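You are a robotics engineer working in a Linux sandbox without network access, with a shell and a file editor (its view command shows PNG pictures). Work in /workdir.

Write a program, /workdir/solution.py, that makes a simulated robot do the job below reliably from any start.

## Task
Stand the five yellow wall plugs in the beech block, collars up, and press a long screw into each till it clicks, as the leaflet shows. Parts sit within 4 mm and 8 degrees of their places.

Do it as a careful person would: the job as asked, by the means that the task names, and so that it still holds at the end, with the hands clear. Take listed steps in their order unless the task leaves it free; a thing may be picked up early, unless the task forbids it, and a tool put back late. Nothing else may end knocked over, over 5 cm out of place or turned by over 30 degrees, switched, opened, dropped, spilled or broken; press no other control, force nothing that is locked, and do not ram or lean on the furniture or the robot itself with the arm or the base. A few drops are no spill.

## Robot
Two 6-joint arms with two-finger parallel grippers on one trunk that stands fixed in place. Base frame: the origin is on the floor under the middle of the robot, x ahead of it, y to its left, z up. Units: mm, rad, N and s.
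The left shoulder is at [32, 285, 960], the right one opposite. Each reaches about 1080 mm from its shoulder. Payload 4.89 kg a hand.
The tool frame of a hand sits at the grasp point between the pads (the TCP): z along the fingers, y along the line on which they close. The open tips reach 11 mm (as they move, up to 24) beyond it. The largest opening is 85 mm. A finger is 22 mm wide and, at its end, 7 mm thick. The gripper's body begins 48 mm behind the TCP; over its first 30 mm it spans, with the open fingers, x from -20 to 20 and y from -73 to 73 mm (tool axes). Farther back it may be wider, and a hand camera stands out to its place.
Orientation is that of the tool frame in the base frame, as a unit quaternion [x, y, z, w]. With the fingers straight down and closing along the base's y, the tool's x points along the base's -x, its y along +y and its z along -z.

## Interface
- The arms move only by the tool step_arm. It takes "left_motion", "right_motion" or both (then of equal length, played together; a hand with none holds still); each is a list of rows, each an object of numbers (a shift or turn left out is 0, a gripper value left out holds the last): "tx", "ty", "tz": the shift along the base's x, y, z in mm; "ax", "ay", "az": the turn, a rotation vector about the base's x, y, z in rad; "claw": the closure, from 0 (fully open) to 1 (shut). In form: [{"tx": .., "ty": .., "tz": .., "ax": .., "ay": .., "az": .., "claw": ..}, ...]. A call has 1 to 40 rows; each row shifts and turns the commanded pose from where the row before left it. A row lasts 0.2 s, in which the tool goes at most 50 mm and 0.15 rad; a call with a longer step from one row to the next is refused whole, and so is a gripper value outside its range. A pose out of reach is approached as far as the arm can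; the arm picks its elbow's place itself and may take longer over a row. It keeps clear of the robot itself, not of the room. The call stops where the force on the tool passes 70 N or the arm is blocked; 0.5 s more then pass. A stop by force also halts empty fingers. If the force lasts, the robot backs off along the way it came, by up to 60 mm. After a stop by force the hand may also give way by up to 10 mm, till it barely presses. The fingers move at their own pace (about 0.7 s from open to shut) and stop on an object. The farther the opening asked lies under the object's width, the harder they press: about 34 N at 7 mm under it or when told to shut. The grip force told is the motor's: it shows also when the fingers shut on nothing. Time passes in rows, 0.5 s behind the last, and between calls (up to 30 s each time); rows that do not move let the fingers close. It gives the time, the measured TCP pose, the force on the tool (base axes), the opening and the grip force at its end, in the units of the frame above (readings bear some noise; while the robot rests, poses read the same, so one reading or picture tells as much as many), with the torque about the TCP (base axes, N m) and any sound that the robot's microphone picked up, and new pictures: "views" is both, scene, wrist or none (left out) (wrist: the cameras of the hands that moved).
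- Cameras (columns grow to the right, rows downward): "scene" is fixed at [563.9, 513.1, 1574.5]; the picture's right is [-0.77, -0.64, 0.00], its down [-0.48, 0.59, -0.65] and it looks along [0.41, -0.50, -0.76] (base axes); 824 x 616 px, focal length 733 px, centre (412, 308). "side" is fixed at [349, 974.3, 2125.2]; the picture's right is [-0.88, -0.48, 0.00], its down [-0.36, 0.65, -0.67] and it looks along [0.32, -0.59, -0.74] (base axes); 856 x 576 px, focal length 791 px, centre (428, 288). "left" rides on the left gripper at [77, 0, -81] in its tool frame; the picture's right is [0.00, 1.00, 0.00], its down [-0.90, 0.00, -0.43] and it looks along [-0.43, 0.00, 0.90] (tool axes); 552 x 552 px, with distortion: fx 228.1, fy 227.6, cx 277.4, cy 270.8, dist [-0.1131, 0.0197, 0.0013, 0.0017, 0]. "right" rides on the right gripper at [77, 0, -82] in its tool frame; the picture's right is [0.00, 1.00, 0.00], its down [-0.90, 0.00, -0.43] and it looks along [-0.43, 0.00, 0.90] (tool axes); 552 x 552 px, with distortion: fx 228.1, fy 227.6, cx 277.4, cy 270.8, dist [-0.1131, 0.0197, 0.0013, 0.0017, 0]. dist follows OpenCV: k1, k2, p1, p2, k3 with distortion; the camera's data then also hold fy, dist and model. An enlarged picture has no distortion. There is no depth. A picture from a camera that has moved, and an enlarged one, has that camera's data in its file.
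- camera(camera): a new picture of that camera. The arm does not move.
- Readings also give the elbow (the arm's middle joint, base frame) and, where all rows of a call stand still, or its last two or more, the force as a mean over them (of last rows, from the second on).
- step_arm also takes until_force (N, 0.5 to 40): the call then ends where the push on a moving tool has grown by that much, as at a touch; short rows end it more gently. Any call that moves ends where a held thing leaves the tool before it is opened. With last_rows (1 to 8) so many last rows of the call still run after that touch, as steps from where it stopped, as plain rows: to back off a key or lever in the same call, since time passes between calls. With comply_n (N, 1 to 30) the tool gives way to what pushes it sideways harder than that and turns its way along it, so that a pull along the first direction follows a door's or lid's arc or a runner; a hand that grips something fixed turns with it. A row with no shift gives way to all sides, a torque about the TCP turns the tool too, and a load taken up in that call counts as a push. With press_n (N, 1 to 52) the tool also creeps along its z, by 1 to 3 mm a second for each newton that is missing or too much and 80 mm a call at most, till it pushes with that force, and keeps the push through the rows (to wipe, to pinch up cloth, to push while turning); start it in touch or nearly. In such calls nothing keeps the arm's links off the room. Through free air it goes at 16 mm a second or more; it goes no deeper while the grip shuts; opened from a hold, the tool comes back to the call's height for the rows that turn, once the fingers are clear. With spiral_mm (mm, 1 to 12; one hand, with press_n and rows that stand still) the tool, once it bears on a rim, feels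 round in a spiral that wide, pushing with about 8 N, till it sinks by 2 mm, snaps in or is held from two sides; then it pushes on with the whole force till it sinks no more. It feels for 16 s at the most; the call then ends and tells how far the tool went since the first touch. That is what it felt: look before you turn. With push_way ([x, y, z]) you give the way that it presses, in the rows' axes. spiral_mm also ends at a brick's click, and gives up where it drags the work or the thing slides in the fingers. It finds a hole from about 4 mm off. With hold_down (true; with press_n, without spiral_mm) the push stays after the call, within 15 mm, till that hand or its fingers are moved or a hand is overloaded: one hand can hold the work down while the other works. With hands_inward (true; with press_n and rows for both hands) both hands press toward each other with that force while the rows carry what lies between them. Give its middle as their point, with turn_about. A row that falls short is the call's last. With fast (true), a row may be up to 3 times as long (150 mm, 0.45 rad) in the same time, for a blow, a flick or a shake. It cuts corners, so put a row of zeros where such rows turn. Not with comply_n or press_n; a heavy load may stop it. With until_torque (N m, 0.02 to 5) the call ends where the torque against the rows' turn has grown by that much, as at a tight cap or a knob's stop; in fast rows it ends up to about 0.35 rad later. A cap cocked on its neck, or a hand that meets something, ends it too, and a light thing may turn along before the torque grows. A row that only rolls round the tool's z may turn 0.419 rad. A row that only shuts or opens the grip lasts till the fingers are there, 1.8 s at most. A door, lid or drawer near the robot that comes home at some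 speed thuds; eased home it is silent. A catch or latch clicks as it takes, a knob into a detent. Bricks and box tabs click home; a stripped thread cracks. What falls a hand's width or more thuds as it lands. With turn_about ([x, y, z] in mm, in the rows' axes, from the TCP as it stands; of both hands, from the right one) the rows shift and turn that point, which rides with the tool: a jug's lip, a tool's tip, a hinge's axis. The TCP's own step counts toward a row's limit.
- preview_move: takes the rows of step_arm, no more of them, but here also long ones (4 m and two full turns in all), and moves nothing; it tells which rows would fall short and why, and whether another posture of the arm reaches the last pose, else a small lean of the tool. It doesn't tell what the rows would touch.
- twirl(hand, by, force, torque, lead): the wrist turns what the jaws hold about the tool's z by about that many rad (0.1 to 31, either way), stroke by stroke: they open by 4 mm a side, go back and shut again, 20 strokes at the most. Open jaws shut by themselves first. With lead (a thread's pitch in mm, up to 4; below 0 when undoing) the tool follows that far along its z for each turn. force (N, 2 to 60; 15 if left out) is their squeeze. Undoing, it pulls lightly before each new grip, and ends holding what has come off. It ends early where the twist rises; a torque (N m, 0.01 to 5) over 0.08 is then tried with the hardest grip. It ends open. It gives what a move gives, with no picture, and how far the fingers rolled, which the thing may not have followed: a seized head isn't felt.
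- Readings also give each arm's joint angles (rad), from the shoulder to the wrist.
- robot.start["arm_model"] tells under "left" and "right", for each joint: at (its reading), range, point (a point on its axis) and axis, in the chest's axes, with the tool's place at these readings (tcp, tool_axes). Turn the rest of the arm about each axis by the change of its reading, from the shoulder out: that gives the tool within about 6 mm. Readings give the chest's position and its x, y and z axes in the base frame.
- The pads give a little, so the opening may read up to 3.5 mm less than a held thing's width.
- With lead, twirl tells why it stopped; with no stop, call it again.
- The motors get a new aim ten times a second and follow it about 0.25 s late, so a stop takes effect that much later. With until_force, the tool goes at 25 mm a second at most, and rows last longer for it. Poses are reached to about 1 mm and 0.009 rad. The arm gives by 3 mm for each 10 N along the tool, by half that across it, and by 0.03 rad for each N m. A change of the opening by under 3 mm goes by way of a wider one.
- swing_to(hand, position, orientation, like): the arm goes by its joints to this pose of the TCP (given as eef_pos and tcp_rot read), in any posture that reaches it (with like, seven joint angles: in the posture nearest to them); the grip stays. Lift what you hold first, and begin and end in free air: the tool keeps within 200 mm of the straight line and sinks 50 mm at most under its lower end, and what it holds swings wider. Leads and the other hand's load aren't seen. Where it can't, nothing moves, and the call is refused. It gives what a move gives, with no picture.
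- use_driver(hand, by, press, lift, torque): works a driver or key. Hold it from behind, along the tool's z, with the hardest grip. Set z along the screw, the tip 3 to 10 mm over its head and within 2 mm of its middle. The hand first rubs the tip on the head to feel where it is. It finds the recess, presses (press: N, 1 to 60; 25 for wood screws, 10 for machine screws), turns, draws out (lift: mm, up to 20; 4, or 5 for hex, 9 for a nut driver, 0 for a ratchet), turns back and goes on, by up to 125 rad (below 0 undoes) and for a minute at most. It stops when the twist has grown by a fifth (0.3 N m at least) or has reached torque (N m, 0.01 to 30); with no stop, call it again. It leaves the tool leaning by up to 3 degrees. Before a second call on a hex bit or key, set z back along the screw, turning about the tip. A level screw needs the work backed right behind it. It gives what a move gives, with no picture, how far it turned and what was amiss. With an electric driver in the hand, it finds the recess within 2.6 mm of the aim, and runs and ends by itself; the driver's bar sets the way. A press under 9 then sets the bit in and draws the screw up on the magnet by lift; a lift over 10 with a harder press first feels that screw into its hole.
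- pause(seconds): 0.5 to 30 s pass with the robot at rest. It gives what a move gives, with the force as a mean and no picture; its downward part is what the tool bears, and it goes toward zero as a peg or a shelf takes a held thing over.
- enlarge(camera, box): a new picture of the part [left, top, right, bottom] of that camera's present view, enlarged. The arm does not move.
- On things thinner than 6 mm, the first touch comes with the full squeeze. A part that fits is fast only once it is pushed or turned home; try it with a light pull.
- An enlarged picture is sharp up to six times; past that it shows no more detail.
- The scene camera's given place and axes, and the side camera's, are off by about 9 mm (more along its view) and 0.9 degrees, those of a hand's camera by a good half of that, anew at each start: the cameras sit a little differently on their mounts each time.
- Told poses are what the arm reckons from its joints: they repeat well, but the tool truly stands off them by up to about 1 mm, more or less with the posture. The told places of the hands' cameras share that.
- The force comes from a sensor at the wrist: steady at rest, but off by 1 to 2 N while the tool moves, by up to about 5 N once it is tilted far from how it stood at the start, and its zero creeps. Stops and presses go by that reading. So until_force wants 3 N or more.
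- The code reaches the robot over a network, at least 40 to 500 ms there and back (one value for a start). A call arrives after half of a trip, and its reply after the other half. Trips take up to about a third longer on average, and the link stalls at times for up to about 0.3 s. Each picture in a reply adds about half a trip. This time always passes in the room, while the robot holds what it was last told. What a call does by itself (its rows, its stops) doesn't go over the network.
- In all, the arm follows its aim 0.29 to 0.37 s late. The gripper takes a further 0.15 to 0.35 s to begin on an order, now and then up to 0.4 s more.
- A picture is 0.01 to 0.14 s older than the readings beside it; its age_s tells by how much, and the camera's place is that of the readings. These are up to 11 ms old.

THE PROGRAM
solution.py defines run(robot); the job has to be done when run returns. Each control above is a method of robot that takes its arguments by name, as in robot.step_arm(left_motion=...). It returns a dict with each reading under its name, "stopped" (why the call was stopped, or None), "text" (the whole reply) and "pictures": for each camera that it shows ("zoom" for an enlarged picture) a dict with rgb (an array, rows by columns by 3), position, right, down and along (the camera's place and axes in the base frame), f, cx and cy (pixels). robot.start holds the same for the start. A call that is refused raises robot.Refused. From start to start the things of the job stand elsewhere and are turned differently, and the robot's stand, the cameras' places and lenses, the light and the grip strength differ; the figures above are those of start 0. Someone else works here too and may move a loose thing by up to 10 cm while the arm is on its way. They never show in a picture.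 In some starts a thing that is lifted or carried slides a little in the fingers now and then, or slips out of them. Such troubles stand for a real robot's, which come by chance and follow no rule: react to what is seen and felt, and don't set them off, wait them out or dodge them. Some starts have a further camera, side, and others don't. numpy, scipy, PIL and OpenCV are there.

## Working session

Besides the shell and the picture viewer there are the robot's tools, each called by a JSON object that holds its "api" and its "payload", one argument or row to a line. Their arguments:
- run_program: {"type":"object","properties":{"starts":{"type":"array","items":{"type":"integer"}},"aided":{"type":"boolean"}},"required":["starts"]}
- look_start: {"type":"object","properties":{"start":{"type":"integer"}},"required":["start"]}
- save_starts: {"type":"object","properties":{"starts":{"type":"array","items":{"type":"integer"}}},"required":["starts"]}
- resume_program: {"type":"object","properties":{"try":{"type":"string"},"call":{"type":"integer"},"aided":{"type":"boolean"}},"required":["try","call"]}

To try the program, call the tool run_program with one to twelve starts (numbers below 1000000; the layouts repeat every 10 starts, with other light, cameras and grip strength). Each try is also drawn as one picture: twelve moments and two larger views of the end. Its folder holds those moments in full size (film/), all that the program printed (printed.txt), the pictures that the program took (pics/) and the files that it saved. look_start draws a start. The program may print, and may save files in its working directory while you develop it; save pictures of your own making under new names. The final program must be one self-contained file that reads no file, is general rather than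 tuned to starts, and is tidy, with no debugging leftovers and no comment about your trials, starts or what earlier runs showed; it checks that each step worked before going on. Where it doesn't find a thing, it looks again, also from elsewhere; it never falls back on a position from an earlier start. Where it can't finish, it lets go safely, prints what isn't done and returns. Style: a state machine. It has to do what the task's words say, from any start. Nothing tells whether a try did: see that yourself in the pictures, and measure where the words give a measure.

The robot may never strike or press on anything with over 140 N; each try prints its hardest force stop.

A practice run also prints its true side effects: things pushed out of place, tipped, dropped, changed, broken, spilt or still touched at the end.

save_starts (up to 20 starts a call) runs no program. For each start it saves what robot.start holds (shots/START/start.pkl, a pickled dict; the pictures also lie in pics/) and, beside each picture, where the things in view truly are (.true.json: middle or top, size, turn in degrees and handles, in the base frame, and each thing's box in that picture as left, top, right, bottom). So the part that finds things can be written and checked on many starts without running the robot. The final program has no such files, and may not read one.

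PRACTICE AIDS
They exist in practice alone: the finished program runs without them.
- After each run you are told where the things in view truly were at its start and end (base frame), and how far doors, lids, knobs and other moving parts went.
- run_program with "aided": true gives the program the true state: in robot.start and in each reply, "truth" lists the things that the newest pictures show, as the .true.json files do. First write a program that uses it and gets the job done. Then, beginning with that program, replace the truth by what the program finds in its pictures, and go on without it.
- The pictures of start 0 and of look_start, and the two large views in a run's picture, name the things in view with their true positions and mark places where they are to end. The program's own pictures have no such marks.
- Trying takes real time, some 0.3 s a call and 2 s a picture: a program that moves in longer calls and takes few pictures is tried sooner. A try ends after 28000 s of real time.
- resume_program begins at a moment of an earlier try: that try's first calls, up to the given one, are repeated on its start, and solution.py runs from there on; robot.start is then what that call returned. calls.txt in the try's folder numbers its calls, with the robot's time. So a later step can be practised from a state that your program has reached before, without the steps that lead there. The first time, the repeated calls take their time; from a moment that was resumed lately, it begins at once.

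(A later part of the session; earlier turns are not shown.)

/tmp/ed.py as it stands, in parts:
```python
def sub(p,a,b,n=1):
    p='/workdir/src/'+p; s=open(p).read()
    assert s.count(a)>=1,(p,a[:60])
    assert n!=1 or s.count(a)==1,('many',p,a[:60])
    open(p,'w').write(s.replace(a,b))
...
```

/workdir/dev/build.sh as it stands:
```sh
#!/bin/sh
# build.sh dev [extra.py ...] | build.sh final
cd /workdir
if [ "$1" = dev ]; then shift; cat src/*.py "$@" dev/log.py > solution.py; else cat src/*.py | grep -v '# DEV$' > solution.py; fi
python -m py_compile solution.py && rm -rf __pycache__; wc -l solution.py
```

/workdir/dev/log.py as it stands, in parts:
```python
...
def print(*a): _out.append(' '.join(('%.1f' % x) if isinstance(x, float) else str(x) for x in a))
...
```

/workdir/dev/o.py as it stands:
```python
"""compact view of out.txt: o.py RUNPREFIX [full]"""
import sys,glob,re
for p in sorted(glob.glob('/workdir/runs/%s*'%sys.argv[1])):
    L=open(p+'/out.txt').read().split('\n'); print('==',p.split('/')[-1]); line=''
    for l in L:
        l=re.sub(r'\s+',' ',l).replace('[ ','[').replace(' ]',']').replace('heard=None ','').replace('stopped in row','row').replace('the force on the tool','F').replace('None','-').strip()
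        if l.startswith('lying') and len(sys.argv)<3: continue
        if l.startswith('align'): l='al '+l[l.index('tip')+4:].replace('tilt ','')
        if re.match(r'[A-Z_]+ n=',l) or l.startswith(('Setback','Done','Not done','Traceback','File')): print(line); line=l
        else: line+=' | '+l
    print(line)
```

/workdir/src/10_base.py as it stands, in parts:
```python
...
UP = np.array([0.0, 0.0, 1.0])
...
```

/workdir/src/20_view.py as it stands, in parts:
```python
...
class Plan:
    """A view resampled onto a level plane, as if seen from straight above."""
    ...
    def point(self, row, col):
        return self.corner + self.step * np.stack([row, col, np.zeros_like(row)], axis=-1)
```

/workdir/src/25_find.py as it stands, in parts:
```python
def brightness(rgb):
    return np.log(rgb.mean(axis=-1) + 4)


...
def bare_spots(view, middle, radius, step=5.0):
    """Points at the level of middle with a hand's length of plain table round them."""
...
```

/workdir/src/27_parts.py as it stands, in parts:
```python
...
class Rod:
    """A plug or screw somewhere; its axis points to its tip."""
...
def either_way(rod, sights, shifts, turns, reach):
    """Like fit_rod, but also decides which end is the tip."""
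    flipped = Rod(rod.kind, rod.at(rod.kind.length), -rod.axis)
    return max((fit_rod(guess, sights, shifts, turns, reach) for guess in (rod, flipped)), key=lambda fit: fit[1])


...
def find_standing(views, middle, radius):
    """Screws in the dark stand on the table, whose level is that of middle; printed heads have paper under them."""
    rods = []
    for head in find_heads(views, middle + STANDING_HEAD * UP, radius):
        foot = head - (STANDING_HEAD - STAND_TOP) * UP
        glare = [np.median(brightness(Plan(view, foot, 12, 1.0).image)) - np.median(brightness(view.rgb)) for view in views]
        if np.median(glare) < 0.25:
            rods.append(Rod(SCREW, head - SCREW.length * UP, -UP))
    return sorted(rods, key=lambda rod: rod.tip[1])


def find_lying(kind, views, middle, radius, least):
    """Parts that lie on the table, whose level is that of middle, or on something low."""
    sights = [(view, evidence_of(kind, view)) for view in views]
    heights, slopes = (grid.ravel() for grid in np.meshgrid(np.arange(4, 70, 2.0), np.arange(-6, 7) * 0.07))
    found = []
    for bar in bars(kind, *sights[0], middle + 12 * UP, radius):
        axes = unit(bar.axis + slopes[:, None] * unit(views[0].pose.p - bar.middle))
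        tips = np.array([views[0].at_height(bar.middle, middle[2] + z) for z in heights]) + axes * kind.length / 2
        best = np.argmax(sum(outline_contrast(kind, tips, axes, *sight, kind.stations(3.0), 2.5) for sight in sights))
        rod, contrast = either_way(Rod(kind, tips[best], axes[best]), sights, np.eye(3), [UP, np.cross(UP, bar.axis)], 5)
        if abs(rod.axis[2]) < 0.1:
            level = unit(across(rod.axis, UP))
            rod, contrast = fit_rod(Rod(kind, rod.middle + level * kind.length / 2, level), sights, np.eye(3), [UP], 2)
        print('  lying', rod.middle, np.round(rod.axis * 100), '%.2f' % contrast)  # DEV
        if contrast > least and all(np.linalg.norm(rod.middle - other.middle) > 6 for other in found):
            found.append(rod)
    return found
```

```bash
cd /workdir; cat src/40_job*; cat dev/log.py dev/drops.py dev/s.sh
```

```text
class State(Enum):
    FIND_BLOCK = auto()
    CALIBRATE = auto()
    INSPECT = auto()
    CHOOSE = auto()
    FIND_PARTS = auto()
    PICK = auto()
    CARRY = auto()
    ALIGN = auto()
    INSERT = auto()
    VERIFY = auto()
    RESEAT = auto()
    LAY_DOWN = auto()
    RECOVER = auto()
    FINISH = auto()


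class Job:
    """The state machine. Each state is the method of its name and returns the next state."""

    def __init__(self, robot):
        self.robot = robot
        self.hands = [Hand(robot, "left"), Hand(robot, "right")]
        self.bench = Bench()
        self.calibrated = False
        self.inspected = False
        self.kind = PLUG
        self.given_up = set()
        self.setbacks = 0
        self.reseats = [0] * 5
        self.home = set()
        self.grasp = self.place = self.approach = self.mouth = None
        self.direct = True

    def run(self):
        state = State.FIND_BLOCK
        for _ in range(MOST_STATES):
            try:
                state = getattr(self, state.name.lower())()
            except (Trouble, self.robot.Refused) as trouble:
                state = self.setback(str(trouble), State.RECOVER)
            if state is State.FINISH or self.setbacks > MOST_SETBACKS:
                break
        self.finish()

    def setback(self, what, state):
        print(f"Setback: {what}")
        self.setbacks += 1
        return state

    # Moves and looks

    @property
    def worker(self):
        return self.grasp.hand

    def other(self, hand):
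        return self.hands[hand is self.hands[0]]

    def free_hand(self, point):
        """The empty hand that is nearest to a point."""
        return min(self.hands, key=lambda hand: (hand.held is not None, np.linalg.norm(point - hand.arm.points[0])))

    def try_travel(self, hand, goal, opening=None):
        """Takes a hand to a pose over all known things, unless the other arm is in the way."""
        other, width = self.other(hand), max(hand.opening, opening or 0)
        route = hand.route(goal, self.bench.obstacles(ground=20), width)
        theirs = other.spheres(other.pose, other.opening)
        gaps = [gap_between(hand.spheres(pose, width), theirs) for pose in [hand.pose] + route]
        if min(gaps) < min(35, gaps[0] - 3):
            return False
        if not hand.follow(route, opening):
            raise Trouble(f"the {hand.name} hand was stopped on its way")
        return True

    def rest(self, hand):
        """Takes a hand to its own side, if the way is free; what it holds stays over the table."""
        side = np.sign(hand.arm.points[0][1])
        if hand.held:
            tip = np.array([820, side * 300, self.bench.table + 120])
            pose = holding(hand.held, tip, -UP, heading(hand.bearing(tip)))
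        else:
            pose = Pose(np.array([440, side * 380, 1080]), frame(-UP, heading(np.pi)))
        if np.linalg.norm(hand.pose.p - pose.p) > 20 and hand.reaches(pose):
            self.try_travel(hand, pose)

    def travel(self, hand, goal, opening=None):
        """Takes a hand to a pose; if the arms are in each other's way, they draw back first."""
        for resting in ([], [self.other(hand)], [hand, self.other(hand)]):
            for arm in resting:
                self.rest(arm)
            if self.try_travel(hand, goal, opening):
                return
        raise Trouble("the arms are in each other's way")

    def look_from(self, hand, middle, radius, distance, swing, lean):
        self.rest(self.other(hand))
        self.travel(hand, hand.vantage(middle, distance, swing, lean), FULL_OPENING)
        return hand.look(middle, radius)

    def survey(self, middle, radius):
        """Takes pictures of a place, from above and from two sides."""
        hand = self.free_hand(middle)
        for swing, lean in ((0, 0.1), (-1.0, 0.45), (1.0, 0.45)):
            yield self.look_from(hand, middle, radius, 370, swing, lean)

    def search_spots(self, first):
        """Places on the table to look at, in the order of their distance from a likely y."""
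        return [np.array([860, y, self.bench.table]) for y in sorted((-230, 40, 310, 560), key=lambda y: abs(y - first))]

    def find_mouth(self, view, guess):
        found = (find_holes if self.kind is PLUG else find_collars)(view, guess, 22)
        return nearest(found, guess, 7)

    def press(self, spot, force):
        """Presses shut fingertips down on something at about this spot; gives the height that they end at."""
        hand, pose = self.bench.pressing(self.hands, spot)
        self.travel(hand, pose.shifted(45 * UP), 2)
        hand.line(pose.shifted(10 * UP), pace=5, until_force=4)
        hand.line(pose.shifted(-(10 + 0.3 * force) * UP), pace=1 + force / 20, until_force=force)
        height = np.min(hand.pose.to_world(FINGER_CORNERS)[:, 2])
        hand.line(pose.shifted(45 * UP))
        return height

    def let_go(self, hand):
        """Opens the fingers a little and draws them back."""
        hand.held = None
        hand.set_opening(OPENING + 1)
        hand.line(hand.pose.backed(35), pace=8)

    # States

    def find_block(self):
        """Searches for a row of five holes, whatever is in them."""
        last = self.bench.block
        spots = [last.middle] if last else []
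        for spot in spots + [spot + BLOCK_TOP * UP for spot in self.search_spots(0)]:
            views = []
            for view in self.survey(spot, 240):
                views.append(view)
                if self.calibrated:
                    row = best_row(Marks(views, spot, 240).places, 5, 0.03)
                else:
                    row = best_row(find_holes(view, spot, 240), 5, 0.12)
                if row is None:
                    continue
                holes = row[0]
                if not self.calibrated:
                    holes = view.pose.p + (holes - view.pose.p) * HOLE_PITCH / np.linalg.norm(holes[1] - holes[0])
                self.bench.block = Block.through(holes, last)
                return State.INSPECT if self.calibrated else State.CALIBRATE
        return self.setback("the block is not to be seen", State.FINISH)

    def calibrate(self):
        """Finds how each hand's camera sits, from views of the holes and a touch on the block's top."""
        bench, sightings = self.bench, {}
        for hand in self.hands[::-1]:
            sightings[hand] = []
            for way in ((300, 0, 0.1), (260, -1.1, 0.2), (260, 1.1, 0.2), (250, 0, 0.6), (260, 0, -0.35)):
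                view = self.look_from(hand, bench.block.middle, 135, *way)
                row = best_row(find_holes(view, bench.block.middle, 150), 4, 0.1)
                if row:
                    sightings[hand].append((view, {bench.block.place_of(point): point for point in row[1].values()}))
            if len(sightings[hand]) < 4:
                return self.setback("the block is not where it was", State.FIND_BLOCK)
            hand.correction, block, misfit = fit_mount(sightings[hand], bench.block)
            if misfit > 1.5:
                return self.setback("the views of the block disagree", State.FIND_BLOCK)
            bench.block = block
        between_holes = bench.block.middle - np.sign(np.cos(bench.block.yaw)) * 75 * heading(bench.block.yaw)
        top = self.press(between_holes, 4)
        if abs(top - between_holes[2]) > 7:
            return self.setback("the block's top was not felt", State.FIND_BLOCK)
        for hand in self.hands:
            hand.correction, bench.block, _ = fit_mount(sightings[hand], bench.block, top)
        self.calibrated = self.inspected = True
        return State.CHOOSE

    def inspect(self):
        """Reads where the block is and what each of its places holds."""
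        bench = self.bench
        marks = Marks(list(self.survey(bench.block.middle + 40 * UP, 160)), bench.block.middle, 160)
        row = best_row(marks.places, 5, 0.02)
        if row and max(nearest(row[0], hole, 4) is None for hole in bench.block.holes):
            bench.block = Block.through(row[0], bench.block)
        shown = [marks.at(hole) for hole in bench.block.holes]
        if sum(map(bool, shown)) < 4:
            return self.setback("the block is not where it was", State.FIND_BLOCK)
        for place, signs in enumerate(shown):
            if signs == {"hole"}:
                bench.contents[place] = None
                self.home.discard(place)
            elif "stem" in signs and place not in self.home:
                as_it_should = signs == {"stem", "collar"}
                bench.contents[place] = PLUG if as_it_should else self.kind
                if not as_it_should and self.reseats[place] < 2 and not any(hand.held for hand in self.hands):
                    self.place = place
                    return self.setback(f"place {place + 1} does not look right", State.RESEAT)
        self.inspected = True
        return State.CHOOSE

    def choose(self):
        """Decides what comes next: all plugs go in before the screws."""
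        bench = self.bench
        if self.grasp and self.worker.held:
            return State.CARRY
        kind = next((kind for kind in (PLUG, SCREW) if bench.open_places(kind) and kind not in self.given_up), None)
        if kind is not self.kind and not self.inspected:
            return State.INSPECT
        if kind is None:
            return State.FINISH
        self.kind = kind
        return State.PICK if self.plan_grasp() else State.FIND_PARTS

    def plan_grasp(self):
        """Chooses a part and a grasp, if possible one that leads straight into the block."""
        bench = self.bench
        rods = sorted((rod for rod in bench.loose if rod.kind is self.kind and bench.tries(rod) < 3), key=bench.tries)
        for plan, rod in itertools.product((bench.grasp_for_block, bench.grasp_to_move), rods):
            self.grasp, self.direct = plan(self.hands, rod), plan == bench.grasp_for_block
            if self.grasp:
                return True
        return False

    def find_parts(self):
        """Searches the table for loose parts of the kind that is due."""
        bench = self.bench
        for spot in self.search_spots(300 if self.kind is PLUG else -200):
            views = list(self.survey(spot + 40 * UP, 250))
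            bench.bare = [point for point in bench.bare if abs(point[1] - spot[1]) > 130] + bare_spots(views[0], spot, 250)
            rods = find_standing(views, spot, 240) if self.kind is SCREW else []
            if all(bench.tries(rod) for rod in rods):
                lying = sorted(find_lying(self.kind, views, spot, 250, 0.33), key=lambda rod: rod.middle[0])
                plain = [bench.on_saddles(rod) and not bench.tries(rod) for rod in lying]
                rods += filter(None, [rod if sure else self.examine(rod) for rod, sure in zip(lying, plain)])
            bench.note_loose(rods)
            if self.plan_grasp():
                return State.PICK
        self.given_up.add(self.kind)
        return self.setback(f"no {self.kind.name} is within reach", State.CHOOSE)

    def examine(self, rod):
        """A stray part as close pictures show it, or None if they do not."""
        views = list(self.survey(rod.middle, 75))
        found = find_lying(rod.kind, views, across(rod.middle, UP) + self.bench.table * UP, 60, 0.36)
        close = [other for other in found if np.linalg.norm(other.middle - rod.middle) < 20]
        return min(close, key=lambda other: np.linalg.norm(other.middle - rod.middle), default=None)

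    def sight_part(self, view, rod):
        """The part as a close picture shows it, or None if it is not there."""
        if rod.upright:
            head = nearest(find_heads([view], rod.at(rod.kind.length), 24), rod.at(rod.kind.length), 7)
            return None if head is None else Rod(rod.kind, head - rod.kind.length * UP, -UP)
        seen, contrast = either_way(rod, [(view, evidence_of(rod.kind, view))], np.eye(3)[:2], [UP], 8)
        return seen if contrast > 0.38 else None

    def take(self, grasp):
        """Brings the open fingers to a part and shuts them; tells whether they hold it."""
        hand, rod, pose = grasp.hand, grasp.rod, grasp.pose
        near = [pose.backed(35).shifted(60 * UP), pose.backed(35)] if rod.upright else []
        if hand.line(*near, pose.backed(10), pace=5, until_force=6):
            if not hand.line(pose, pace=1.5, until_force=4):
                hand.line(hand.pose.backed(0.8))
        held = rod.carried(hand.pose, ORIGIN)
        if (FINGER_TIP * UP - held.tip) @ unit(across(UP, held.axis)) > -0.5:
            hand.set_opening(0)
            if abs(hand.opening - 2 * rod.kind.radius(rod.kind.grip) + 0.7) < 2.2:
                hand.held = Rod(rod.kind, held.tip * [1, 0, 1], unit(held.axis * [1, 0, 1]))
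                return True
        self.let_go(hand)
        return False

    def post_watcher(self, poses):
        """Sets the free hand where it sees the tip go in; tells whether there is such a place."""
        hand, watcher = self.worker, self.other(self.worker)
        held, mouth = hand.held or self.grasp.held, self.bench.mouth(self.place, self.kind)
        low = holding(held, mouth, -UP, self.approach)
        arm = np.vstack([hand.spheres(pose, OPENING) for pose in [low, low.shifted(self.kind.hover * UP)] + poses])
        post = self.bench.post(watcher, mouth, low.R[:, 1], arm)
        if post is not None and np.linalg.norm(watcher.pose.p - post.p) > 45:
            self.travel(watcher, post, FULL_OPENING)
        return post is not None

    def pick(self):
        """Takes a last look at the part, grips it and lifts it free."""
        bench, grasp, hand, rod = self.bench, self.grasp, self.worker, self.grasp.rod
        self.travel(hand, grasp.lookout, OPENING)
        if self.direct:
            self.place, self.approach = bench.insertion(hand, grasp.held)
            self.post_watcher([grasp.pose, grasp.lookout])
        else:
            self.rest(self.other(hand))
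        seen = self.sight_part(hand.look(rod.middle + 30 * UP * rod.upright, 62), rod)
        bench.loose = [other for other in bench.loose if other is not rod]
        bench.misses.append(rod.middle)
        if seen is None:
            return self.setback(f"the {self.kind.name} is not where it was", State.FIND_PARTS)
        if seen.axis @ rod.axis < 0:
            bench.loose.append(seen)
            return self.setback(f"the {self.kind.name} lies the other way round", State.CHOOSE)
        grasp.rod = seen
        if not self.take(grasp):
            return self.setback(f"the fingers did not get the {self.kind.name}", State.FIND_PARTS)
        if not hand.line(hand.pose.shifted((42 if seen.upright else 25) * UP), pace=5, until_force=12):
            hand.line(grasp.pose, pace=3, until_force=6)
            self.let_go(hand)
            return self.setback(f"the {self.kind.name} does not come free", State.FIND_PARTS)
        bench.misses.pop()
        return State.CARRY if self.direct else State.LAY_DOWN

    def carry(self):
        """Brings the part over its place and looks for the mouth there."""
        bench, hand = self.bench, self.worker
        plan = bench.insertion(hand, hand.held)
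        if plan is None:
            return State.LAY_DOWN
        self.place, self.approach = plan
        mouth = bench.mouth(self.place, self.kind)
        self.travel(hand, holding(hand.held, mouth + self.kind.hover * UP, -UP, self.approach))
        self.mouth = self.find_mouth(hand.look(mouth, 30), mouth)
        if self.mouth is None:
            return self.setback("the mouth is not where it was", State.INSPECT)
        return State.ALIGN

    def align(self):
        """Lowers the tip to the mouth; the free hand's camera shows how the part really sits in the fingers."""
        hand, watcher, kind = self.worker, self.other(self.worker), self.kind
        watched = self.post_watcher([])
        focus = self.mouth + 40 * UP
        before = watcher.look(focus, 70) if watched else None
        seen_mouth = self.find_mouth(before, self.mouth) if watched else None
        for height in (14, 5):
            if not hand.line(holding(hand.held, self.mouth + height * UP, -UP, self.approach), pace=5, until_force=5):
                hand.line(hand.pose.shifted(8 * UP))
            if seen_mouth is None:
                continue
            normal, expected = hand.pose.R[:, 1], hand.load
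            ray = seen_mouth - before.pose.p
            shift = seen_mouth + ray * ((self.mouth - seen_mouth) @ normal) / (ray @ normal) - self.mouth
            after = watcher.look(focus, 70)
            stations = kind.stations(1.0)
            stations = stations[(stations < free_length(hand.held) - 14) | ((stations > 62) & (kind is PLUG))]
            rod, contrast = fit_rod(Rod(kind, expected.tip + shift, expected.axis),
                                    [(after, evidence_of_arrival(kind, before, after))],
                                    [np.cross(UP, normal), UP], [normal], 12, stations)
            print("  align", shift, "tip", rod.tip - shift - expected.tip, "tilt %.1f c %.2f" % (np.degrees(signed_angle(expected.axis, rod.axis, normal)), contrast))  # DEV
            if contrast > 0.25:
                hand.held = Rod(kind, rod.tip - shift, rod.axis).carried(hand.pose, ORIGIN)
            if not self.bench.fits(hand, hand.held, self.place, self.approach):
                return self.setback(f"the {kind.name} has shifted too far for this way in", State.CARRY)
        return State.INSERT

    def insert(self):
        """Feels the tip into the mouth, giving way to pushes from the side, and presses a screw home."""
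        hand, kind, mouth = self.worker, self.kind, self.mouth
        unloaded, hand.clicked = hand.force, False

        def sink(depth, force):
            tip = mouth - min(depth, free_length(hand.held) - 4) * UP
            return hand.line(holding(hand.held, tip, -UP, self.approach), pace=2, until_force=force)

        def depth():
            return mouth[2] - hand.load.tip[2]

        for _ in range(5):
            if kind is SCREW and depth() > 10 or sink(kind.sink if kind is PLUG else 13, 7):
                break
            print("  stop at", depth(), hand.force - unloaded)  # DEV
            mouth = mouth + np.clip(0.25 * across(hand.force - unloaded, UP), -1.5, 1.5)
        entered = depth() > (14 if kind is PLUG else 4)
        if entered and kind is SCREW:
            resisted = not sink(kind.sink + 14, 20) or (hand.force - unloaded)[2] > 2.5
            entered = resisted or hand.clicked
        print("  sunk", depth(), hand.force - unloaded, hand.clicked)  # DEV
        if not entered:
            hand.line(holding(hand.held, mouth + kind.hover * UP, -UP, self.approach), pace=5)
            return self.setback(f"the {kind.name} does not go in", State.CARRY)
        self.let_go(hand)
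        return State.VERIFY

    def verify(self):
        """Checks that a screw has clicked and, from the side, that the part stands at its right height."""
        bench, hand, kind = self.bench, self.worker, self.kind
        top = bench.top(self.place, kind)
        view = self.other(hand).look(top - 30 * UP, 70)
        seen = nearest(find_collars(view, top, 22) if kind is PLUG else find_heads([view], top, 22), top, 5)
        print("  verify", None if seen is None else seen - top)  # DEV
        bench.contents[self.place], self.inspected = kind, False
        if kind is SCREW and hand.clicked:
            self.home.add(self.place)
        return State.CHOOSE if seen is not None and (kind is PLUG or hand.clicked) else State.INSPECT

    def reseat(self):
        """Presses from above on a part that is not yet home."""
        top = self.bench.top(self.place, self.kind)
        self.reseats[self.place] += 1
        height = self.press(top, 8 if self.kind is PLUG else 25)
        print("  reseat", height - top[2])  # DEV
        if self.kind is SCREW and abs(height - top[2]) < 2.5:
            self.home.add(self.place)
        return State.INSPECT

    def lay_down(self):
        """Lays the held part on bare table, to take it anew from there."""
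        hand = self.worker
        pose = self.bench.resting_pose(self.hands, hand, hand.held, hand.load.middle)
        if pose is None:
            pose = self.grasp.pose
        self.travel(hand, pose.shifted((42 if pose is self.grasp.pose else 25) * UP))
        if hand.line(pose.shifted(10 * UP), pace=5, until_force=5):
            hand.line(pose.shifted(-2 * UP), pace=1.5, until_force=4)
        self.let_go(hand)
        return self.setback(f"the {self.kind.name} needs a new grip", State.FIND_PARTS)

    def recover(self):
        """After a loss or a stop, starts again from what can be seen."""
        for hand in self.hands:
            if hand.held and hand.opening < 3:
                hand.held = None
        self.bench.loose = []
        return State.INSPECT if self.calibrated else State.FIND_BLOCK

    def finish(self):
        """Leaves the hands empty and clear, and tells how the job stands."""
        try:
            if any(hand.held for hand in self.hands):
                self.lay_down()
            for hand in 2 * self.hands:
                self.rest(hand)
        except (Trouble, self.robot.Refused) as trouble:
            print(f"The hands could not be cleared: {trouble}")
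        plugs, screws = 5 - self.bench.contents.count(None), len(self.home)
        if screws == 5:
            print("Done: five plugs stand in the block, each with its screw pressed home.")
        else:
            print(f"Not done: {5 - plugs} of the plugs and {5 - screws} of the screws are not in place.")


def run(robot):
    Job(robot).run()


# ---- dev logger ----
import time as _tm, copy as _cp, pickle as _pk, traceback as _tb
np.set_printoptions(precision=1, suppress=True, linewidth=200)
_out = []
def print(*a): _out.append(' '.join(('%.1f' % x) if isinstance(x, float) else str(x) for x in a))
class _Rec:
    def __init__(s, robot):
        s._r = robot; s.start = robot.start; s.Refused = robot.Refused; s.log = []; s.tag = ''; s.truth = robot.start.get('truth'); s.n = 0; s.t0 = _tm.time(); s.benches = []
        s.last = {k: v for k, v in robot.start.items() if k.startswith(('left', 'right', 'time'))}
    def __getattr__(s, name):
        f = getattr(s._r, name)
        def g(**kw):
            if s.n > 750 or _tm.time() - s.t0 > 1500: raise RuntimeError('dev cap')
            r = f(**kw); s.n += 1
            s.last.update({k: v for k, v in r.items() if k.startswith(('left_', 'right_', 'time'))})
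            if r.get('pictures') and 'truth' in r: s.truth = r['truth']
            j = getattr(s, 'job', None)
            e = dict(n=s.n, name=name, tag=s.tag, cam=kw.get('camera'), read=dict(s.last), heard=r.get('heard'), stopped=r.get('stopped'), truth=r.get('truth') if r.get('pictures') else None,
                     pics={k: {a: b for a, b in p.items() if a != 'rgb'} for k, p in (r.get('pictures') or {}).items()},
                     corr={h.name: (h.correction.p, h.correction.R) for h in j.hands} if j else None, block=j and j.bench.block and (j.bench.block.middle, j.bench.block.yaw))
            e['kw'] = kw; e['text'] = r.get('text') if name == 'step_arm' else None
            s.log.append(e)
            if r.get('heard') or r.get('stopped'): print('   [%d] heard=%s stop=%s' % (s.n, r.get('heard'), (r.get('stopped') or '')[:60]))
            return r
        return g
def _wrap(name):
    f = getattr(Job, name)
    def g(self):
        self.robot.tag = name; self.robot.job = self
        if name not in ('choose', 'align', 'insert', 'verify', 'carry'): print('%s n=%d t=%s' % (name.upper(), self.robot.n, self.robot.last.get('time_s')))
        r = f(self)
        if name in ('calibrate', 'inspect', 'find_block') and self.bench.block: print('  block', self.bench.block.middle, np.degrees(self.bench.block.yaw), [k and k.name[0] for k in self.bench.contents])
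        if name in ('find_parts', 'lay_down'):
            b = self.bench; rd = lambda x: (x.kind.name, x.tip, x.axis); bx = lambda x: (x.pose.p, x.pose.R, x.half)
            self.robot.benches.append(_cp.deepcopy(dict(n=self.robot.n, block=(b.block.middle, b.block.yaw), contents=[k and k.name for k in b.contents], loose=[rd(x) for x in b.loose], saddles=[bx(x) for x in b.saddles], stand=[bx(x) for x in b.stand], bare=b.bare, misses=b.misses)))
        if name == 'find_parts': print('  parts', *['%s%s' % (x.middle, np.round(x.axis * 10).astype(int)) for x in self.bench.loose])
        return r
    setattr(Job, name, g)
for _s in State: _wrap(_s.name.lower())
_run = run
def run(robot):
    rec = _Rec(robot)
    try: _run(rec)
    except Exception: print(_tb.format_exc()); raise
    finally:
        open('out.txt', 'w').write('\n'.join(_out) + '\n')
        st = {k: v for k, v in robot.start.items() if k != 'pictures'}
        st['pictures'] = {k: {a: b for a, b in p.items() if a != 'rgb'} for k, p in robot.start['pictures'].items()}
        _pk.dump(dict(start=st, log=rec.log, benches=rec.benches), open('log.pkl', 'wb'))
        import builtins; builtins.print(*[l for l in _out if l.startswith(('Setback', 'Done', 'Not done'))][-6:], sep=' | ')
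MOST_SETBACKS = 14


# ---- dev: forced drops ----
_rng = np.random.default_rng()
_carry = Job.carry
_dropped = {}
DROPS = {'plug': 2, 'screw': 1}
def _drop_carry(self):
    hand = self.worker
    key = (self.kind.name, len(self.bench.open_places(self.kind)))
    if key not in _dropped and key[1] > 5 - DROPS[self.kind.name]:
        _dropped[key] = 1
        place, approach = self.bench.insertion(hand, hand.held)
        goal = holding(hand.held, self.bench.mouth(place, self.kind) + self.kind.hover * UP, -UP, approach)
        route = hand.route(goal, self.bench.obstacles(ground=20), hand.opening)
        k = int(_rng.uniform(0.15, 0.95) * len(route)) + 1
        hand.follow(route[:k])
        print('  DROP at', k, len(route), hand.load.middle, hand.load.axis)
        hand.held = None
        hand.set_opening(30); hand.set_opening(0)
        raise Trouble('forced drop')
    return _carry(self)
Job.carry = _drop_carry
#!/bin/sh
python /workdir/dev/o.py $1 | sed -E 's/\| al [^|]*//g; s/\| verify \[[^|]*//; s/\[[0-9]+\] heard=snap[^|]*\|//; s/ t=[0-9.]+//; s/\[0 10 0\]//g; s/\[0 0 -10\]/^/g; s/([0-9])\.[0-9]?/\1/g; s/stop=row [0-9]+ \([a-z ]*\): F changed/touch/; s/\| +sunk ([0-9]+) \[[^]]*\] False/sunk\1/; s/\| +sunk ([0-9]+) \[[^]]*\] True/CLICK\1/; s/\| block .*\] -?[0-9]+ //' | cut -c1-${2:-220} | grep -v '^RECOVER\|^FIND_BLOCK n=0\|^CALIB\|^$'
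```

```bash
cd /workdir; sed -i 's/_tm.time() - s.t0 > 1500/_tm.time() - s.t0 > 5000/' dev/log.py; dev/build.sh final; awk 'length > 120 {print FILENAME": "FNR": "length}' solution.py; python -m pyflakes solution.py 2>&1 | head; python - <<'E'
import re,ast
src=open('solution.py').read()
t=ast.parse(src)
names=set()
for n in ast.walk(t):
    if isinstance(n,(ast.FunctionDef,ast.ClassDef)): names.add(n.name)
    if isinstance(n,ast.Assign):
        for x in ast.walk(n):
            if isinstance(x,ast.Name) and isinstance(x.ctx,ast.Store): names.add(x.id)
            if isinstance(x,ast.Attribute) and isinstance(x.ctx,ast.Store): names.add(x.attr)
for n in sorted(names):
    if len(re.findall(r'\b'+n+r'\b',src))<2: print('once',n)
E
nproc; free -g
```

```text
1486 solution.py
solution.py: 644: 124
solution.py: 659: 121
solution.py: 1160: 121
solution.py: 1281: 123
python3.13: No module named pyflakes
once align
once calibrate
once carry
once choose
once find_block
once find_parts
once insert
once inspect
once pick
once recover
once reseat
once verify
2
               total        used        free      shared  buff/cache   available
Mem:               3           0           3           0           0           3
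Swap:              0           0           0
```

```bash
cd /workdir; cat > /tmp/e.py <<'E'
exec(open('/workdir/dev/ed.py').read())
sub('27_parts', """        glare = [np.median(brightness(Plan(view, foot, 12, 1.0).image)) - np.median(brightness(view.rgb)) for view in views]
""", """        glare = [np.median(brightness(Plan(view, foot, 12, 1.0).image)) - np.median(brightness(view.rgb))
                 for view in views]
""")
sub('27_parts', """        rod, contrast = either_way(Rod(kind, tips[best], axes[best]), sights, np.eye(3), [UP, np.cross(UP, bar.axis)], 5)
""", """        rod = Rod(kind, tips[best], axes[best])
        rod, contrast = either_way(rod, sights, np.eye(3), [UP, np.cross(UP, bar.axis)], 5)
""")
sub('40_job', """        return [np.array([860, y, self.bench.table]) for y in sorted((-230, 40, 310, 560), key=lambda y: abs(y - first))]
""", """        order = sorted((-230, 40, 310, 560), key=lambda y: abs(y - first))
        return [np.array([860, y, self.bench.table]) for y in order]
""")
sub('40_job', """            bench.bare = [point for point in bench.bare if abs(point[1] - spot[1]) > 130] + bare_spots(views[0], spot, 250)
""", """            elsewhere = [point for point in bench.bare if abs(point[1] - spot[1]) > 130]
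            bench.bare = elsewhere + bare_spots(views[0], spot, 250)
""")
E
cat dev/ed.py; python /tmp/e.py; dev/build.sh dev
```

```text
def sub(p,a,b,n=1):
    p='/workdir/src/'+p; s=open(p).read()
    assert s.count(a)>=1,(p,a[:60])
    assert n!=1 or s.count(a)==1,('many',p,a[:60])
    open(p,'w').write(s.replace(a,b))
def between(p,a,b,new):
    p='/workdir/src/'+p; s=open(p).read(); i=s.index(a); j=s.index(b,i+1)
    open(p,'w').write(s[:i]+new+s[j:])
1545 solution.pyTraceback (most recent call last):
  File "/tmp/e.py", line 2, in <module>
    sub('27_parts', """        glare = [np.median(brightness(Plan(view, foot, 12, 1.0).image)) - np.median(brightness(view.rgb)) for view in views]
    ~~~^^^^^^^^^^^^^^^^^^^^^^^^^^^^^^^^^^^^^^^^^^^^^^^^^^^^^^^^^^^^^^^^^^^^^^^^^^^^^^^^^^^^^^^^^^^^^^^^^^^^^^^^^^^^^^^^^^^^^^^^^^^^^^^^^^^^^^^^^^^^
    """, """        glare = [np.median(brightness(Plan(view, foot, 12, 1.0).image)) - np.median(brightness(view.rgb))
    ^^^^^^^^^^^^^^^^^^^^^^^^^^^^^^^^^^^^^^^^^^^^^^^^^^^^^^^^^^^^^^^^^^^^^^^^^^^^^^^^^^^^^^^^^^^^^^^^^^^^^^^^^^^^^^^^^
                     for view in views]
                     ^^^^^^^^^^^^^^^^^^
    """)
    ^^^^
  File "<string>", line 2, in sub
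FileNotFoundError: [Errno 2] No such file or directory: '/workdir/src/27_parts'
```

```bash
cd /workdir; sed -i "s/'27_parts'/'27_parts.py'/; s/'40_job'/'40_job.py'/" /tmp/e.py; python /tmp/e.py; dev/build.sh final;  awk 'length > 120 {print FILENAME": "FNR": "length}' solution.py; dev/build.sh dev
```

```text
1490 solution.py
1549 solution.py
```

{"api": "run_program", "payload": {
  "starts": [20,21,22,23,24,25,26,27,28,29]
}}

```text
start 20: the program ran to its end; ended at 562 s after 239 calls; force stops 0; side effects: none; picture: runs/014_start20/film.png
truly, at the start (base frame, mm): beech plug block middle [803.0, 31.0, 769.0], turned 140.0 degrees; yellow wall plug middle [870.0, 268.0, 759.0], turned -4.0 degrees; yellow wall plug middle [908.0, 266.0, 759.0], turned -4.0 degrees; yellow wall plug middle [946.0, 264.0, 759.0], turned -4.0 degrees; yellow wall plug middle [984.0, 263.0, 759.0], turned -4.0 degrees; yellow wall plug middle [1022.0, 261.0, 759.0], turned -4.0 degrees; long frame screw middle [929.0, -187.0, 793.0], turned -97.0 degrees; long frame screw middle [924.0, -225.0, 793.0], turned -74.0 degrees; long frame screw middle [921.0, -264.0, 793.0], turned -51.0 degrees; long frame screw middle [916.0, -304.0, 793.0], turned -28.0 degrees; long frame screw middle [910.0, -344.0, 793.0], turned -5.0 degrees
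truly, at the end (base frame, mm): beech plug block middle [803.0, 31.0, 769.0], turned 140.0 degrees; yellow wall plug middle [880.0, -33.0, 796.0], turned -14.0 degrees; yellow wall plug middle [842.0, -1.0, 796.0], turned -3.0 degrees; yellow wall plug middle [803.0, 31.0, 796.0], turned -7.0 degrees; yellow wall plug middle [765.0, 63.0, 796.0], turned -20.0 degrees; yellow wall plug middle [726.0, 95.0, 796.0], turned -25.0 degrees; long frame screw middle [727.0, 94.0, 854.0], turned -104.0 degrees; long frame screw middle [765.0, 62.0, 854.0], turned -70.0 degrees; long frame screw middle [803.0, 31.0, 854.0], turned -48.0 degrees; long frame screw middle [842.0, -1.0, 854.0], turned -25.0 degrees; long frame screw middle [880.0, -33.0, 854.0], turned 14.0 degrees
Done: five plugs stand in the block, each with its screw pressed home.

start 21: the program ran to its end; ended at 592 s after 252 calls; force stops 0; side effects: none; picture: runs/014_start21/film.png
truly, at the start (base frame, mm): beech plug block middle [815.0, 102.0, 769.0], turned -145.0 degrees; yellow wall plug middle [869.0, 360.0, 759.0], turned -1.0 degrees; yellow wall plug middle [907.0, 360.0, 759.0], turned -1.0 degrees; yellow wall plug middle [945.0, 360.0, 759.0], turned -1.0 degrees; yellow wall plug middle [983.0, 360.0, 759.0], turned -1.0 degrees; yellow wall plug middle [1021.0, 360.0, 759.0], turned -1.0 degrees; long frame screw middle [894.0, -98.0, 793.0], turned -97.0 degrees; long frame screw middle [888.0, -136.0, 793.0], turned -74.0 degrees; long frame screw middle [885.0, -175.0, 793.0], turned -51.0 degrees; long frame screw middle [880.0, -215.0, 793.0], turned -28.0 degrees; long frame screw middle [873.0, -255.0, 793.0], turned -5.0 degrees
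truly, at the end (base frame, mm): beech plug block middle [751.0, 81.0, 769.0], turned -144.0 degrees; yellow wall plug middle [832.0, 141.0, 796.0], turned 6.0 degrees; yellow wall plug middle [792.0, 111.0, 796.0], turned 7.0 degrees; yellow wall plug middle [751.0, 81.0, 796.0], turned -7.0 degrees; yellow wall plug middle [711.0, 52.0, 796.0], turned -15.0 degrees; yellow wall plug middle [670.0, 22.0, 796.0], turned -31.0 degrees; long frame screw middle [670.0, 22.0, 854.0], turned -82.0 degrees; long frame screw middle [711.0, 52.0, 854.0], turned -107.0 degrees; long frame screw middle [751.0, 81.0, 854.0], turned -23.0 degrees; long frame screw middle [792.0, 111.0, 854.0], turned -4.0 degrees; long frame screw middle [832.0, 141.0, 854.0], turned 20.0 degrees
Setback: the mouth is not where it was | Done: five plugs stand in the block, each with its screw pressed home.

start 22: the program ran to its end; ended at 560 s after 241 calls; force stops 0; side effects: none; picture: runs/014_start22/film.png
truly, at the start (base frame, mm): beech plug block middle [843.0, 137.0, 769.0], turned -5.0 degrees; yellow wall plug middle [868.0, 365.0, 759.0], turned 6.0 degrees; yellow wall plug middle [906.0, 370.0, 759.0], turned 6.0 degrees; yellow wall plug middle [943.0, 374.0, 759.0], turned 6.0 degrees; yellow wall plug middle [981.0, 379.0, 759.0], turned 6.0 degrees; yellow wall plug middle [1019.0, 384.0, 759.0], turned 6.0 degrees; long frame screw middle [907.0, -89.0, 793.0], turned -100.0 degrees; long frame screw middle [900.0, -127.0, 793.0], turned -77.0 degrees; long frame screw middle [895.0, -166.0, 793.0], turned -54.0 degrees; long frame screw middle [888.0, -205.0, 793.0], turned -31.0 degrees; long frame screw middle [879.0, -245.0, 793.0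], turned -8.0 degrees; brown screw stand middle [894.0, -167.0, 758.0], turned -100.0 degrees
truly, at the end (base frame, mm): beech plug block middle [843.0, 137.0, 769.0], turned -5.0 degrees; yellow wall plug middle [942.0, 128.0, 796.0], turned -12.0 degrees; yellow wall plug middle [892.0, 133.0, 796.0], turned -21.0 degrees; yellow wall plug middle [843.0, 137.0, 796.0], turned -37.0 degrees; yellow wall plug middle [793.0, 142.0, 796.0], turned -5.0 degrees; yellow wall plug middle [743.0, 147.0, 796.0], turned -19.0 degrees; long frame screw middle [744.0, 147.0, 854.0], turned -82.0 degrees; long frame screw middle [793.0, 142.0, 854.0], turned -105.0 degrees; long frame screw middle [843.0, 137.0, 854.0], turned -29.0 degrees; long frame screw middle [892.0, 133.0, 854.0], turned -4.0 degrees; long frame screw middle [942.0, 128.0, 854.0], turned 14.0 degrees
Done: five plugs stand in the block, each with its screw pressed home.

start 23: the program ran to its end; ended at 545 s after 240 calls; force stops 0; side effects: none; picture: runs/014_start23/film.png
truly, at the start (base frame, mm): beech plug block middle [770.0, -3.0, 769.0], turned 92.0 degrees; yellow wall plug middle [868.0, 314.0, 759.0], turned 0.0 degrees; yellow wall plug middle [906.0, 314.0, 759.0], turned 0.0 degrees; yellow wall plug middle [944.0, 315.0, 759.0], turned 0.0 degrees; yellow wall plug middle [982.0, 316.0, 759.0], turned 0.0 degrees; yellow wall plug middle [1020.0, 316.0, 759.0], turned 0.0 degrees; long frame screw middle [924.0, -132.0, 793.0], turned -96.0 degrees; long frame screw middle [920.0, -170.0, 793.0], turned -73.0 degrees; long frame screw middle [918.0, -209.0, 793.0], turned -50.0 degrees; long frame screw middle [914.0, -249.0, 793.0], turned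 -27.0 degrees; long frame screw middle [908.0, -289.0, 793.0], turned -4.0 degrees; brown screw stand middle [917.0, -210.0, 758.0], turned -96.0 degrees
truly, at the end (base frame, mm): beech plug block middle [770.0, -3.0, 769.0], turned 92.0 degrees; yellow wall plug middle [774.0, -102.0, 796.0], turned -17.0 degrees; yellow wall plug middle [772.0, -53.0, 796.0], turned -14.0 degrees; yellow wall plug middle [770.0, -2.0, 796.0], turned -13.0 degrees; yellow wall plug middle [768.0, 47.0, 796.0], turned -14.0 degrees; yellow wall plug middle [766.0, 97.0, 796.0], turned -26.0 degrees; long frame screw middle [774.0, -102.0, 854.0], turned -96.0 degrees; long frame screw middle [772.0, -53.0, 854.0], turned -108.0 degrees; long frame screw middle [770.0, -3.0, 854.0], turned -22.0 degrees; long frame screw middle [768.0, 47.0, 854.0], turned 10.0 degrees; long frame screw middle [766.0, 97.0, 854.0], turned 18.0 degrees
Done: five plugs stand in the block, each with its screw pressed home.

start 24: the program ran to its end; ended at 600 s after 254 calls; force stops 0; side effects: none; picture: runs/014_start24/film.png
truly, at the start (base frame, mm): beech plug block middle [890.0, 67.0, 769.0], turned 151.0 degrees; yellow wall plug middle [869.0, 310.0, 759.0], turned -1.0 degrees; yellow wall plug middle [907.0, 310.0, 759.0], turned -1.0 degrees; yellow wall plug middle [945.0, 310.0, 759.0], turned -1.0 degrees; yellow wall plug middle [983.0, 310.0, 759.0], turned -1.0 degrees; yellow wall plug middle [1021.0, 310.0, 759.0], turned -1.0 degrees; long frame screw middle [849.0, -137.0, 793.0], turned -75.0 degrees; long frame screw middle [858.0, -175.0, 793.0], turned -52.0 degrees; long frame screw middle [870.0, -212.0, 793.0], turned -29.0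 degrees; long frame screw middle [881.0, -251.0, 793.0], turned -6.0 degrees; long frame screw middle [889.0, -290.0, 793.0], turned 17.0 degrees; brown screw stand middle [870.0, -213.0, 758.0], turned -75.0 degrees
truly, at the end (base frame, mm): beech plug block middle [890.0, 67.0, 769.0], turned 151.0 degrees; yellow wall plug middle [979.0, 19.0, 796.0], turned -44.0 degrees; yellow wall plug middle [934.0, 43.0, 796.0], turned -6.0 degrees; yellow wall plug middle [891.0, 67.0, 796.0], turned -4.0 degrees; yellow wall plug middle [846.0, 91.0, 796.0], turned -26.0 degrees; yellow wall plug middle [803.0, 115.0, 796.0], turned -24.0 degrees; long frame screw middle [802.0, 115.0, 854.0], turned -63.0 degrees; long frame screw middle [846.0, 91.0, 854.0], turned -40.0 degrees; long frame screw middle [891.0, 67.0, 854.0], turned -29.0 degrees; long frame screw middle [934.0, 43.0, 854.0], turned 1.0 degrees; long frame screw middle [978.0, 19.0, 854.0], turned 24.0 degrees
Setback: the views of the block disagree | Done: five plugs stand in the block, each with its screw pressed home.

start 25: the program ran to its end; ended at 555 s after 240 calls; force stops 0; side effects: none; picture: runs/014_start25/film.png
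truly, at the start (base frame, mm): beech plug block middle [858.0, 62.0, 769.0], turned 163.0 degrees; yellow wall plug middle [879.0, 293.0, 759.0], turned -2.0 degrees; yellow wall plug middle [917.0, 292.0, 759.0], turned -2.0 degrees; yellow wall plug middle [955.0, 292.0, 759.0], turned -2.0 degrees; yellow wall plug middle [993.0, 291.0, 759.0], turned -2.0 degrees; yellow wall plug middle [1031.0, 291.0, 759.0], turned -2.0 degrees; long frame screw middle [917.0, -179.0, 793.0], turned -86.0 degrees; long frame screw middle [919.0, -218.0, 793.0], turned -63.0 degrees; long frame screw middle [924.0, -257.0, 793.0], turned -40.0 degrees; long frame screw middle [927.0, -297.0, 793.0], turned -17.0 degrees; long frame screw middle [928.0, -337.0, 793.0], turned 6.0 degrees; grey plug tray middle [955.0, 292.0, 749.0], turned -91.0 degrees
truly, at the end (base frame, mm): beech plug block middle [858.0, 62.0, 769.0], turned 163.0 degrees; yellow wall plug middle [953.0, 32.0, 796.0], turned -30.0 degrees; yellow wall plug middle [906.0, 47.0, 796.0], turned 20.0 degrees; yellow wall plug middle [858.0, 62.0, 796.0], turned -26.0 degrees; yellow wall plug middle [810.0, 77.0, 796.0], turned -23.0 degrees; yellow wall plug middle [762.0, 91.0, 796.0], turned -26.0 degrees; long frame screw middle [763.0, 92.0, 854.0], turned -66.0 degrees; long frame screw middle [810.0, 76.0, 854.0], turned -37.0 degrees; long frame screw middle [858.0, 62.0, 854.0], turned -24.0 degrees; long frame screw middle [906.0, 47.0, 854.0], turned 6.0 degrees; long frame screw middle [953.0, 32.0, 854.0], turned 24.0 degrees
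Done: five plugs stand in the block, each with its screw pressed home.

start 26: the program ran to its end; ended at 616 s after 243 calls; force stops 0; side effects: none; picture: runs/014_start26/film.png
truly, at the start (base frame, mm): beech plug block middle [839.0, 93.0, 769.0], turned -47.0 degrees; yellow wall plug middle [867.0, 363.0, 759.0], turned -5.0 degrees; yellow wall plug middle [905.0, 360.0, 759.0], turned -5.0 degrees; yellow wall plug middle [942.0, 358.0, 759.0], turned -5.0 degrees; yellow wall plug middle [980.0, 355.0, 759.0], turned -5.0 degrees; yellow wall plug middle [1018.0, 353.0, 759.0], turned -5.0 degrees; long frame screw middle [907.0, -79.0, 793.0], turned -99.0 degrees; long frame screw middle [900.0, -117.0, 793.0], turned -76.0 degrees; long frame screw middle [896.0, -156.0, 793.0], turned -53.0 degrees; long frame screw middle [890.0, -196.0, 793.0], turned -30.0 degrees; long frame screw middle [881.0, -235.0, 793.0], turned -7.0 degrees
truly, at the end (base frame, mm): beech plug block middle [839.0, 93.0, 769.0], turned -47.0 degrees; yellow wall plug middle [908.0, 20.0, 796.0], turned -8.0 degrees; yellow wall plug middle [873.0, 56.0, 796.0], turned -6.0 degrees; yellow wall plug middle [840.0, 93.0, 796.0], turned -6.0 degrees; yellow wall plug middle [806.0, 130.0, 796.0], turned -12.0 degrees; yellow wall plug middle [772.0, 166.0, 796.0], turned -14.0 degrees; long frame screw middle [772.0, 166.0, 854.0], turned -114.0 degrees; long frame screw middle [806.0, 129.0, 854.0], turned -140.0 degrees; long frame screw middle [839.0, 93.0, 854.0], turned -123.0 degrees; long frame screw middle [873.0, 56.0, 854.0], turned -37.0 degrees; long frame screw middle [908.0, 20.0, 854.0], turned 13.0 degrees
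Done: five plugs stand in the block, each with its screw pressed home.

start 27: the program ran to its end; ended at 677 s after 267 calls; force stops 0; side effects: none; picture: runs/014_start27/film.png
truly, at the start (base frame, mm): beech plug block middle [807.0, -38.0, 769.0], turned 168.0 degrees; yellow wall plug middle [877.0, 272.0, 759.0], turned -1.0 degrees; yellow wall plug middle [915.0, 272.0, 759.0], turned -1.0 degrees; yellow wall plug middle [953.0, 272.0, 759.0], turned -1.0 degrees; yellow wall plug middle [991.0, 272.0, 759.0], turned -1.0 degrees; yellow wall plug middle [1029.0, 271.0, 759.0], turned -1.0 degrees; long frame screw middle [906.0, -189.0, 793.0], turned -96.0 degrees; long frame screw middle [902.0, -227.0, 793.0], turned -73.0 degrees; long frame screw middle [900.0, -266.0, 793.0], turned -50.0 degrees; long frame screw middle [896.0, -306.0, 793.0], turned -27.0 degrees; long frame screw middle [890.0, -346.0, 793.0], turned -4.0 degrees; brown screw stand middle [899.0, -267.0, 758.0], turned -96.0 degrees
truly, at the end (base frame, mm): beech plug block middle [744.0, -79.0, 769.0], turned 170.0 degrees; yellow wall plug middle [843.0, -97.0, 796.0], turned -27.0 degrees; yellow wall plug middle [793.0, -89.0, 796.0], turned -35.0 degrees; yellow wall plug middle [744.0, -79.0, 796.0], turned -34.0 degrees; yellow wall plug middle [695.0, -70.0, 796.0], turned -39.0 degrees; yellow wall plug middle [646.0, -62.0, 796.0], turned -40.0 degrees; long frame screw middle [645.0, -62.0, 854.0], turned -82.0 degrees; long frame screw middle [695.0, -71.0, 854.0], turned -53.0 degrees; long frame screw middle [744.0, -80.0, 854.0], turned -32.0 degrees; long frame screw middle [793.0, -89.0, 854.0], turned -10.0 degrees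; long frame screw middle [843.0, -97.0, 854.0], turned 14.0 degrees
Setback: the block's top was not felt | Done: five plugs stand in the block, each with its screw pressed home.

start 28: the program ran to its end; ended at 811 s after 301 calls; force stops 0; side effects: none; picture: runs/014_start28/film.png
truly, at the start (base frame, mm): beech plug block middle [863.0, 61.0, 769.0], turned 176.0 degrees; yellow wall plug middle [866.0, 285.0, 759.0], turned 2.0 degrees; yellow wall plug middle [904.0, 287.0, 759.0], turned 2.0 degrees; yellow wall plug middle [942.0, 289.0, 759.0], turned 2.0 degrees; yellow wall plug middle [980.0, 291.0, 759.0], turned 2.0 degrees; yellow wall plug middle [1018.0, 293.0, 759.0], turned 2.0 degrees; long frame screw middle [907.0, -177.0, 793.0], turned -83.0 degrees; long frame screw middle [911.0, -216.0, 793.0], turned -60.0 degrees; long frame screw middle [917.0, -254.0, 793.0], turned -37.0 degrees; long frame screw middle [922.0, -294.0, 793.0], turned -14.0 degrees; long frame screw middle [925.0, -334.0, 793.0], turned 9.0 degrees; brown screw stand middle [917.0, -255.0, 758.0], turned -83.0 degrees
truly, at the end (base frame, mm): beech plug block middle [863.0, 61.0, 769.0], turned 176.0 degrees; yellow wall plug middle [963.0, 55.0, 796.0], turned -9.0 degrees; yellow wall plug middle [913.0, 58.0, 796.0], turned -16.0 degrees; yellow wall plug middle [863.0, 61.0, 796.0], turned -20.0 degrees; yellow wall plug middle [813.0, 65.0, 796.0], turned -16.0 degrees; yellow wall plug middle [763.0, 68.0, 796.0], turned -24.0 degrees; long frame screw middle [813.0, 64.0, 854.0], turned -66.0 degrees; long frame screw middle [863.0, 61.0, 854.0], turned -47.0 degrees; long frame screw middle [913.0, 58.0, 854.0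], turned -19.0 degrees; long frame screw middle [762.0, 68.0, 854.0], turned -141.0 degrees; long frame screw middle [963.0, 55.0, 854.0], turned 34.0 degrees
Setback: the screw left the fingers | Setback: the screw needs a new grip | Done: five plugs stand in the block, each with its screw pressed home.

start 29: the program ran to its end; ended at 599 s after 251 calls; force stops 0; side effects: none; picture: runs/014_start29/film.png
truly, at the start (base frame, mm): beech plug block middle [890.0, 81.0, 769.0], turned -6.0 degrees; yellow wall plug middle [869.0, 310.0, 759.0], turned -1.0 degrees; yellow wall plug middle [907.0, 310.0, 759.0], turned -1.0 degrees; yellow wall plug middle [945.0, 310.0, 759.0], turned -1.0 degrees; yellow wall plug middle [983.0, 310.0, 759.0], turned -1.0 degrees; yellow wall plug middle [1021.0, 310.0, 759.0], turned -1.0 degrees; long frame screw middle [846.0, -135.0, 793.0], turned -91.0 degrees; long frame screw middle [844.0, -174.0, 793.0], turned -68.0 degrees; long frame screw middle [846.0, -213.0, 793.0], turned -45.0 degrees; long frame screw middle [845.0, -253.0, 793.0], turned -22.0 degrees; long frame screw middle [843.0, -293.0, 793.0], turned 1.0 degrees; brown screw stand middle [845.0, -214.0, 758.0], turned -91.0 degrees
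truly, at the end (base frame, mm): beech plug block middle [890.0, 81.0, 769.0], turned -6.0 degrees; yellow wall plug middle [990.0, 70.0, 796.0], turned -19.0 degrees; yellow wall plug middle [940.0, 76.0, 796.0], turned -19.0 degrees; yellow wall plug middle [890.0, 81.0, 796.0], turned -25.0 degrees; yellow wall plug middle [841.0, 87.0, 796.0], turned -28.0 degrees; yellow wall plug middle [791.0, 93.0, 796.0], turned -23.0 degrees; long frame screw middle [791.0, 93.0, 854.0], turned -76.0 degrees; long frame screw middle [841.0, 87.0, 854.0], turned -45.0 degrees; long frame screw middle [890.0, 81.0, 854.0], turned -19.0 degrees; long frame screw middle [940.0, 76.0, 854.0], turned 1.0 degrees; long frame screw middle [990.0, 70.0, 854.0], turned 21.0 degrees
Setback: the screw is not where it was | Done: five plugs stand in the block, each with its screw pressed home.
```

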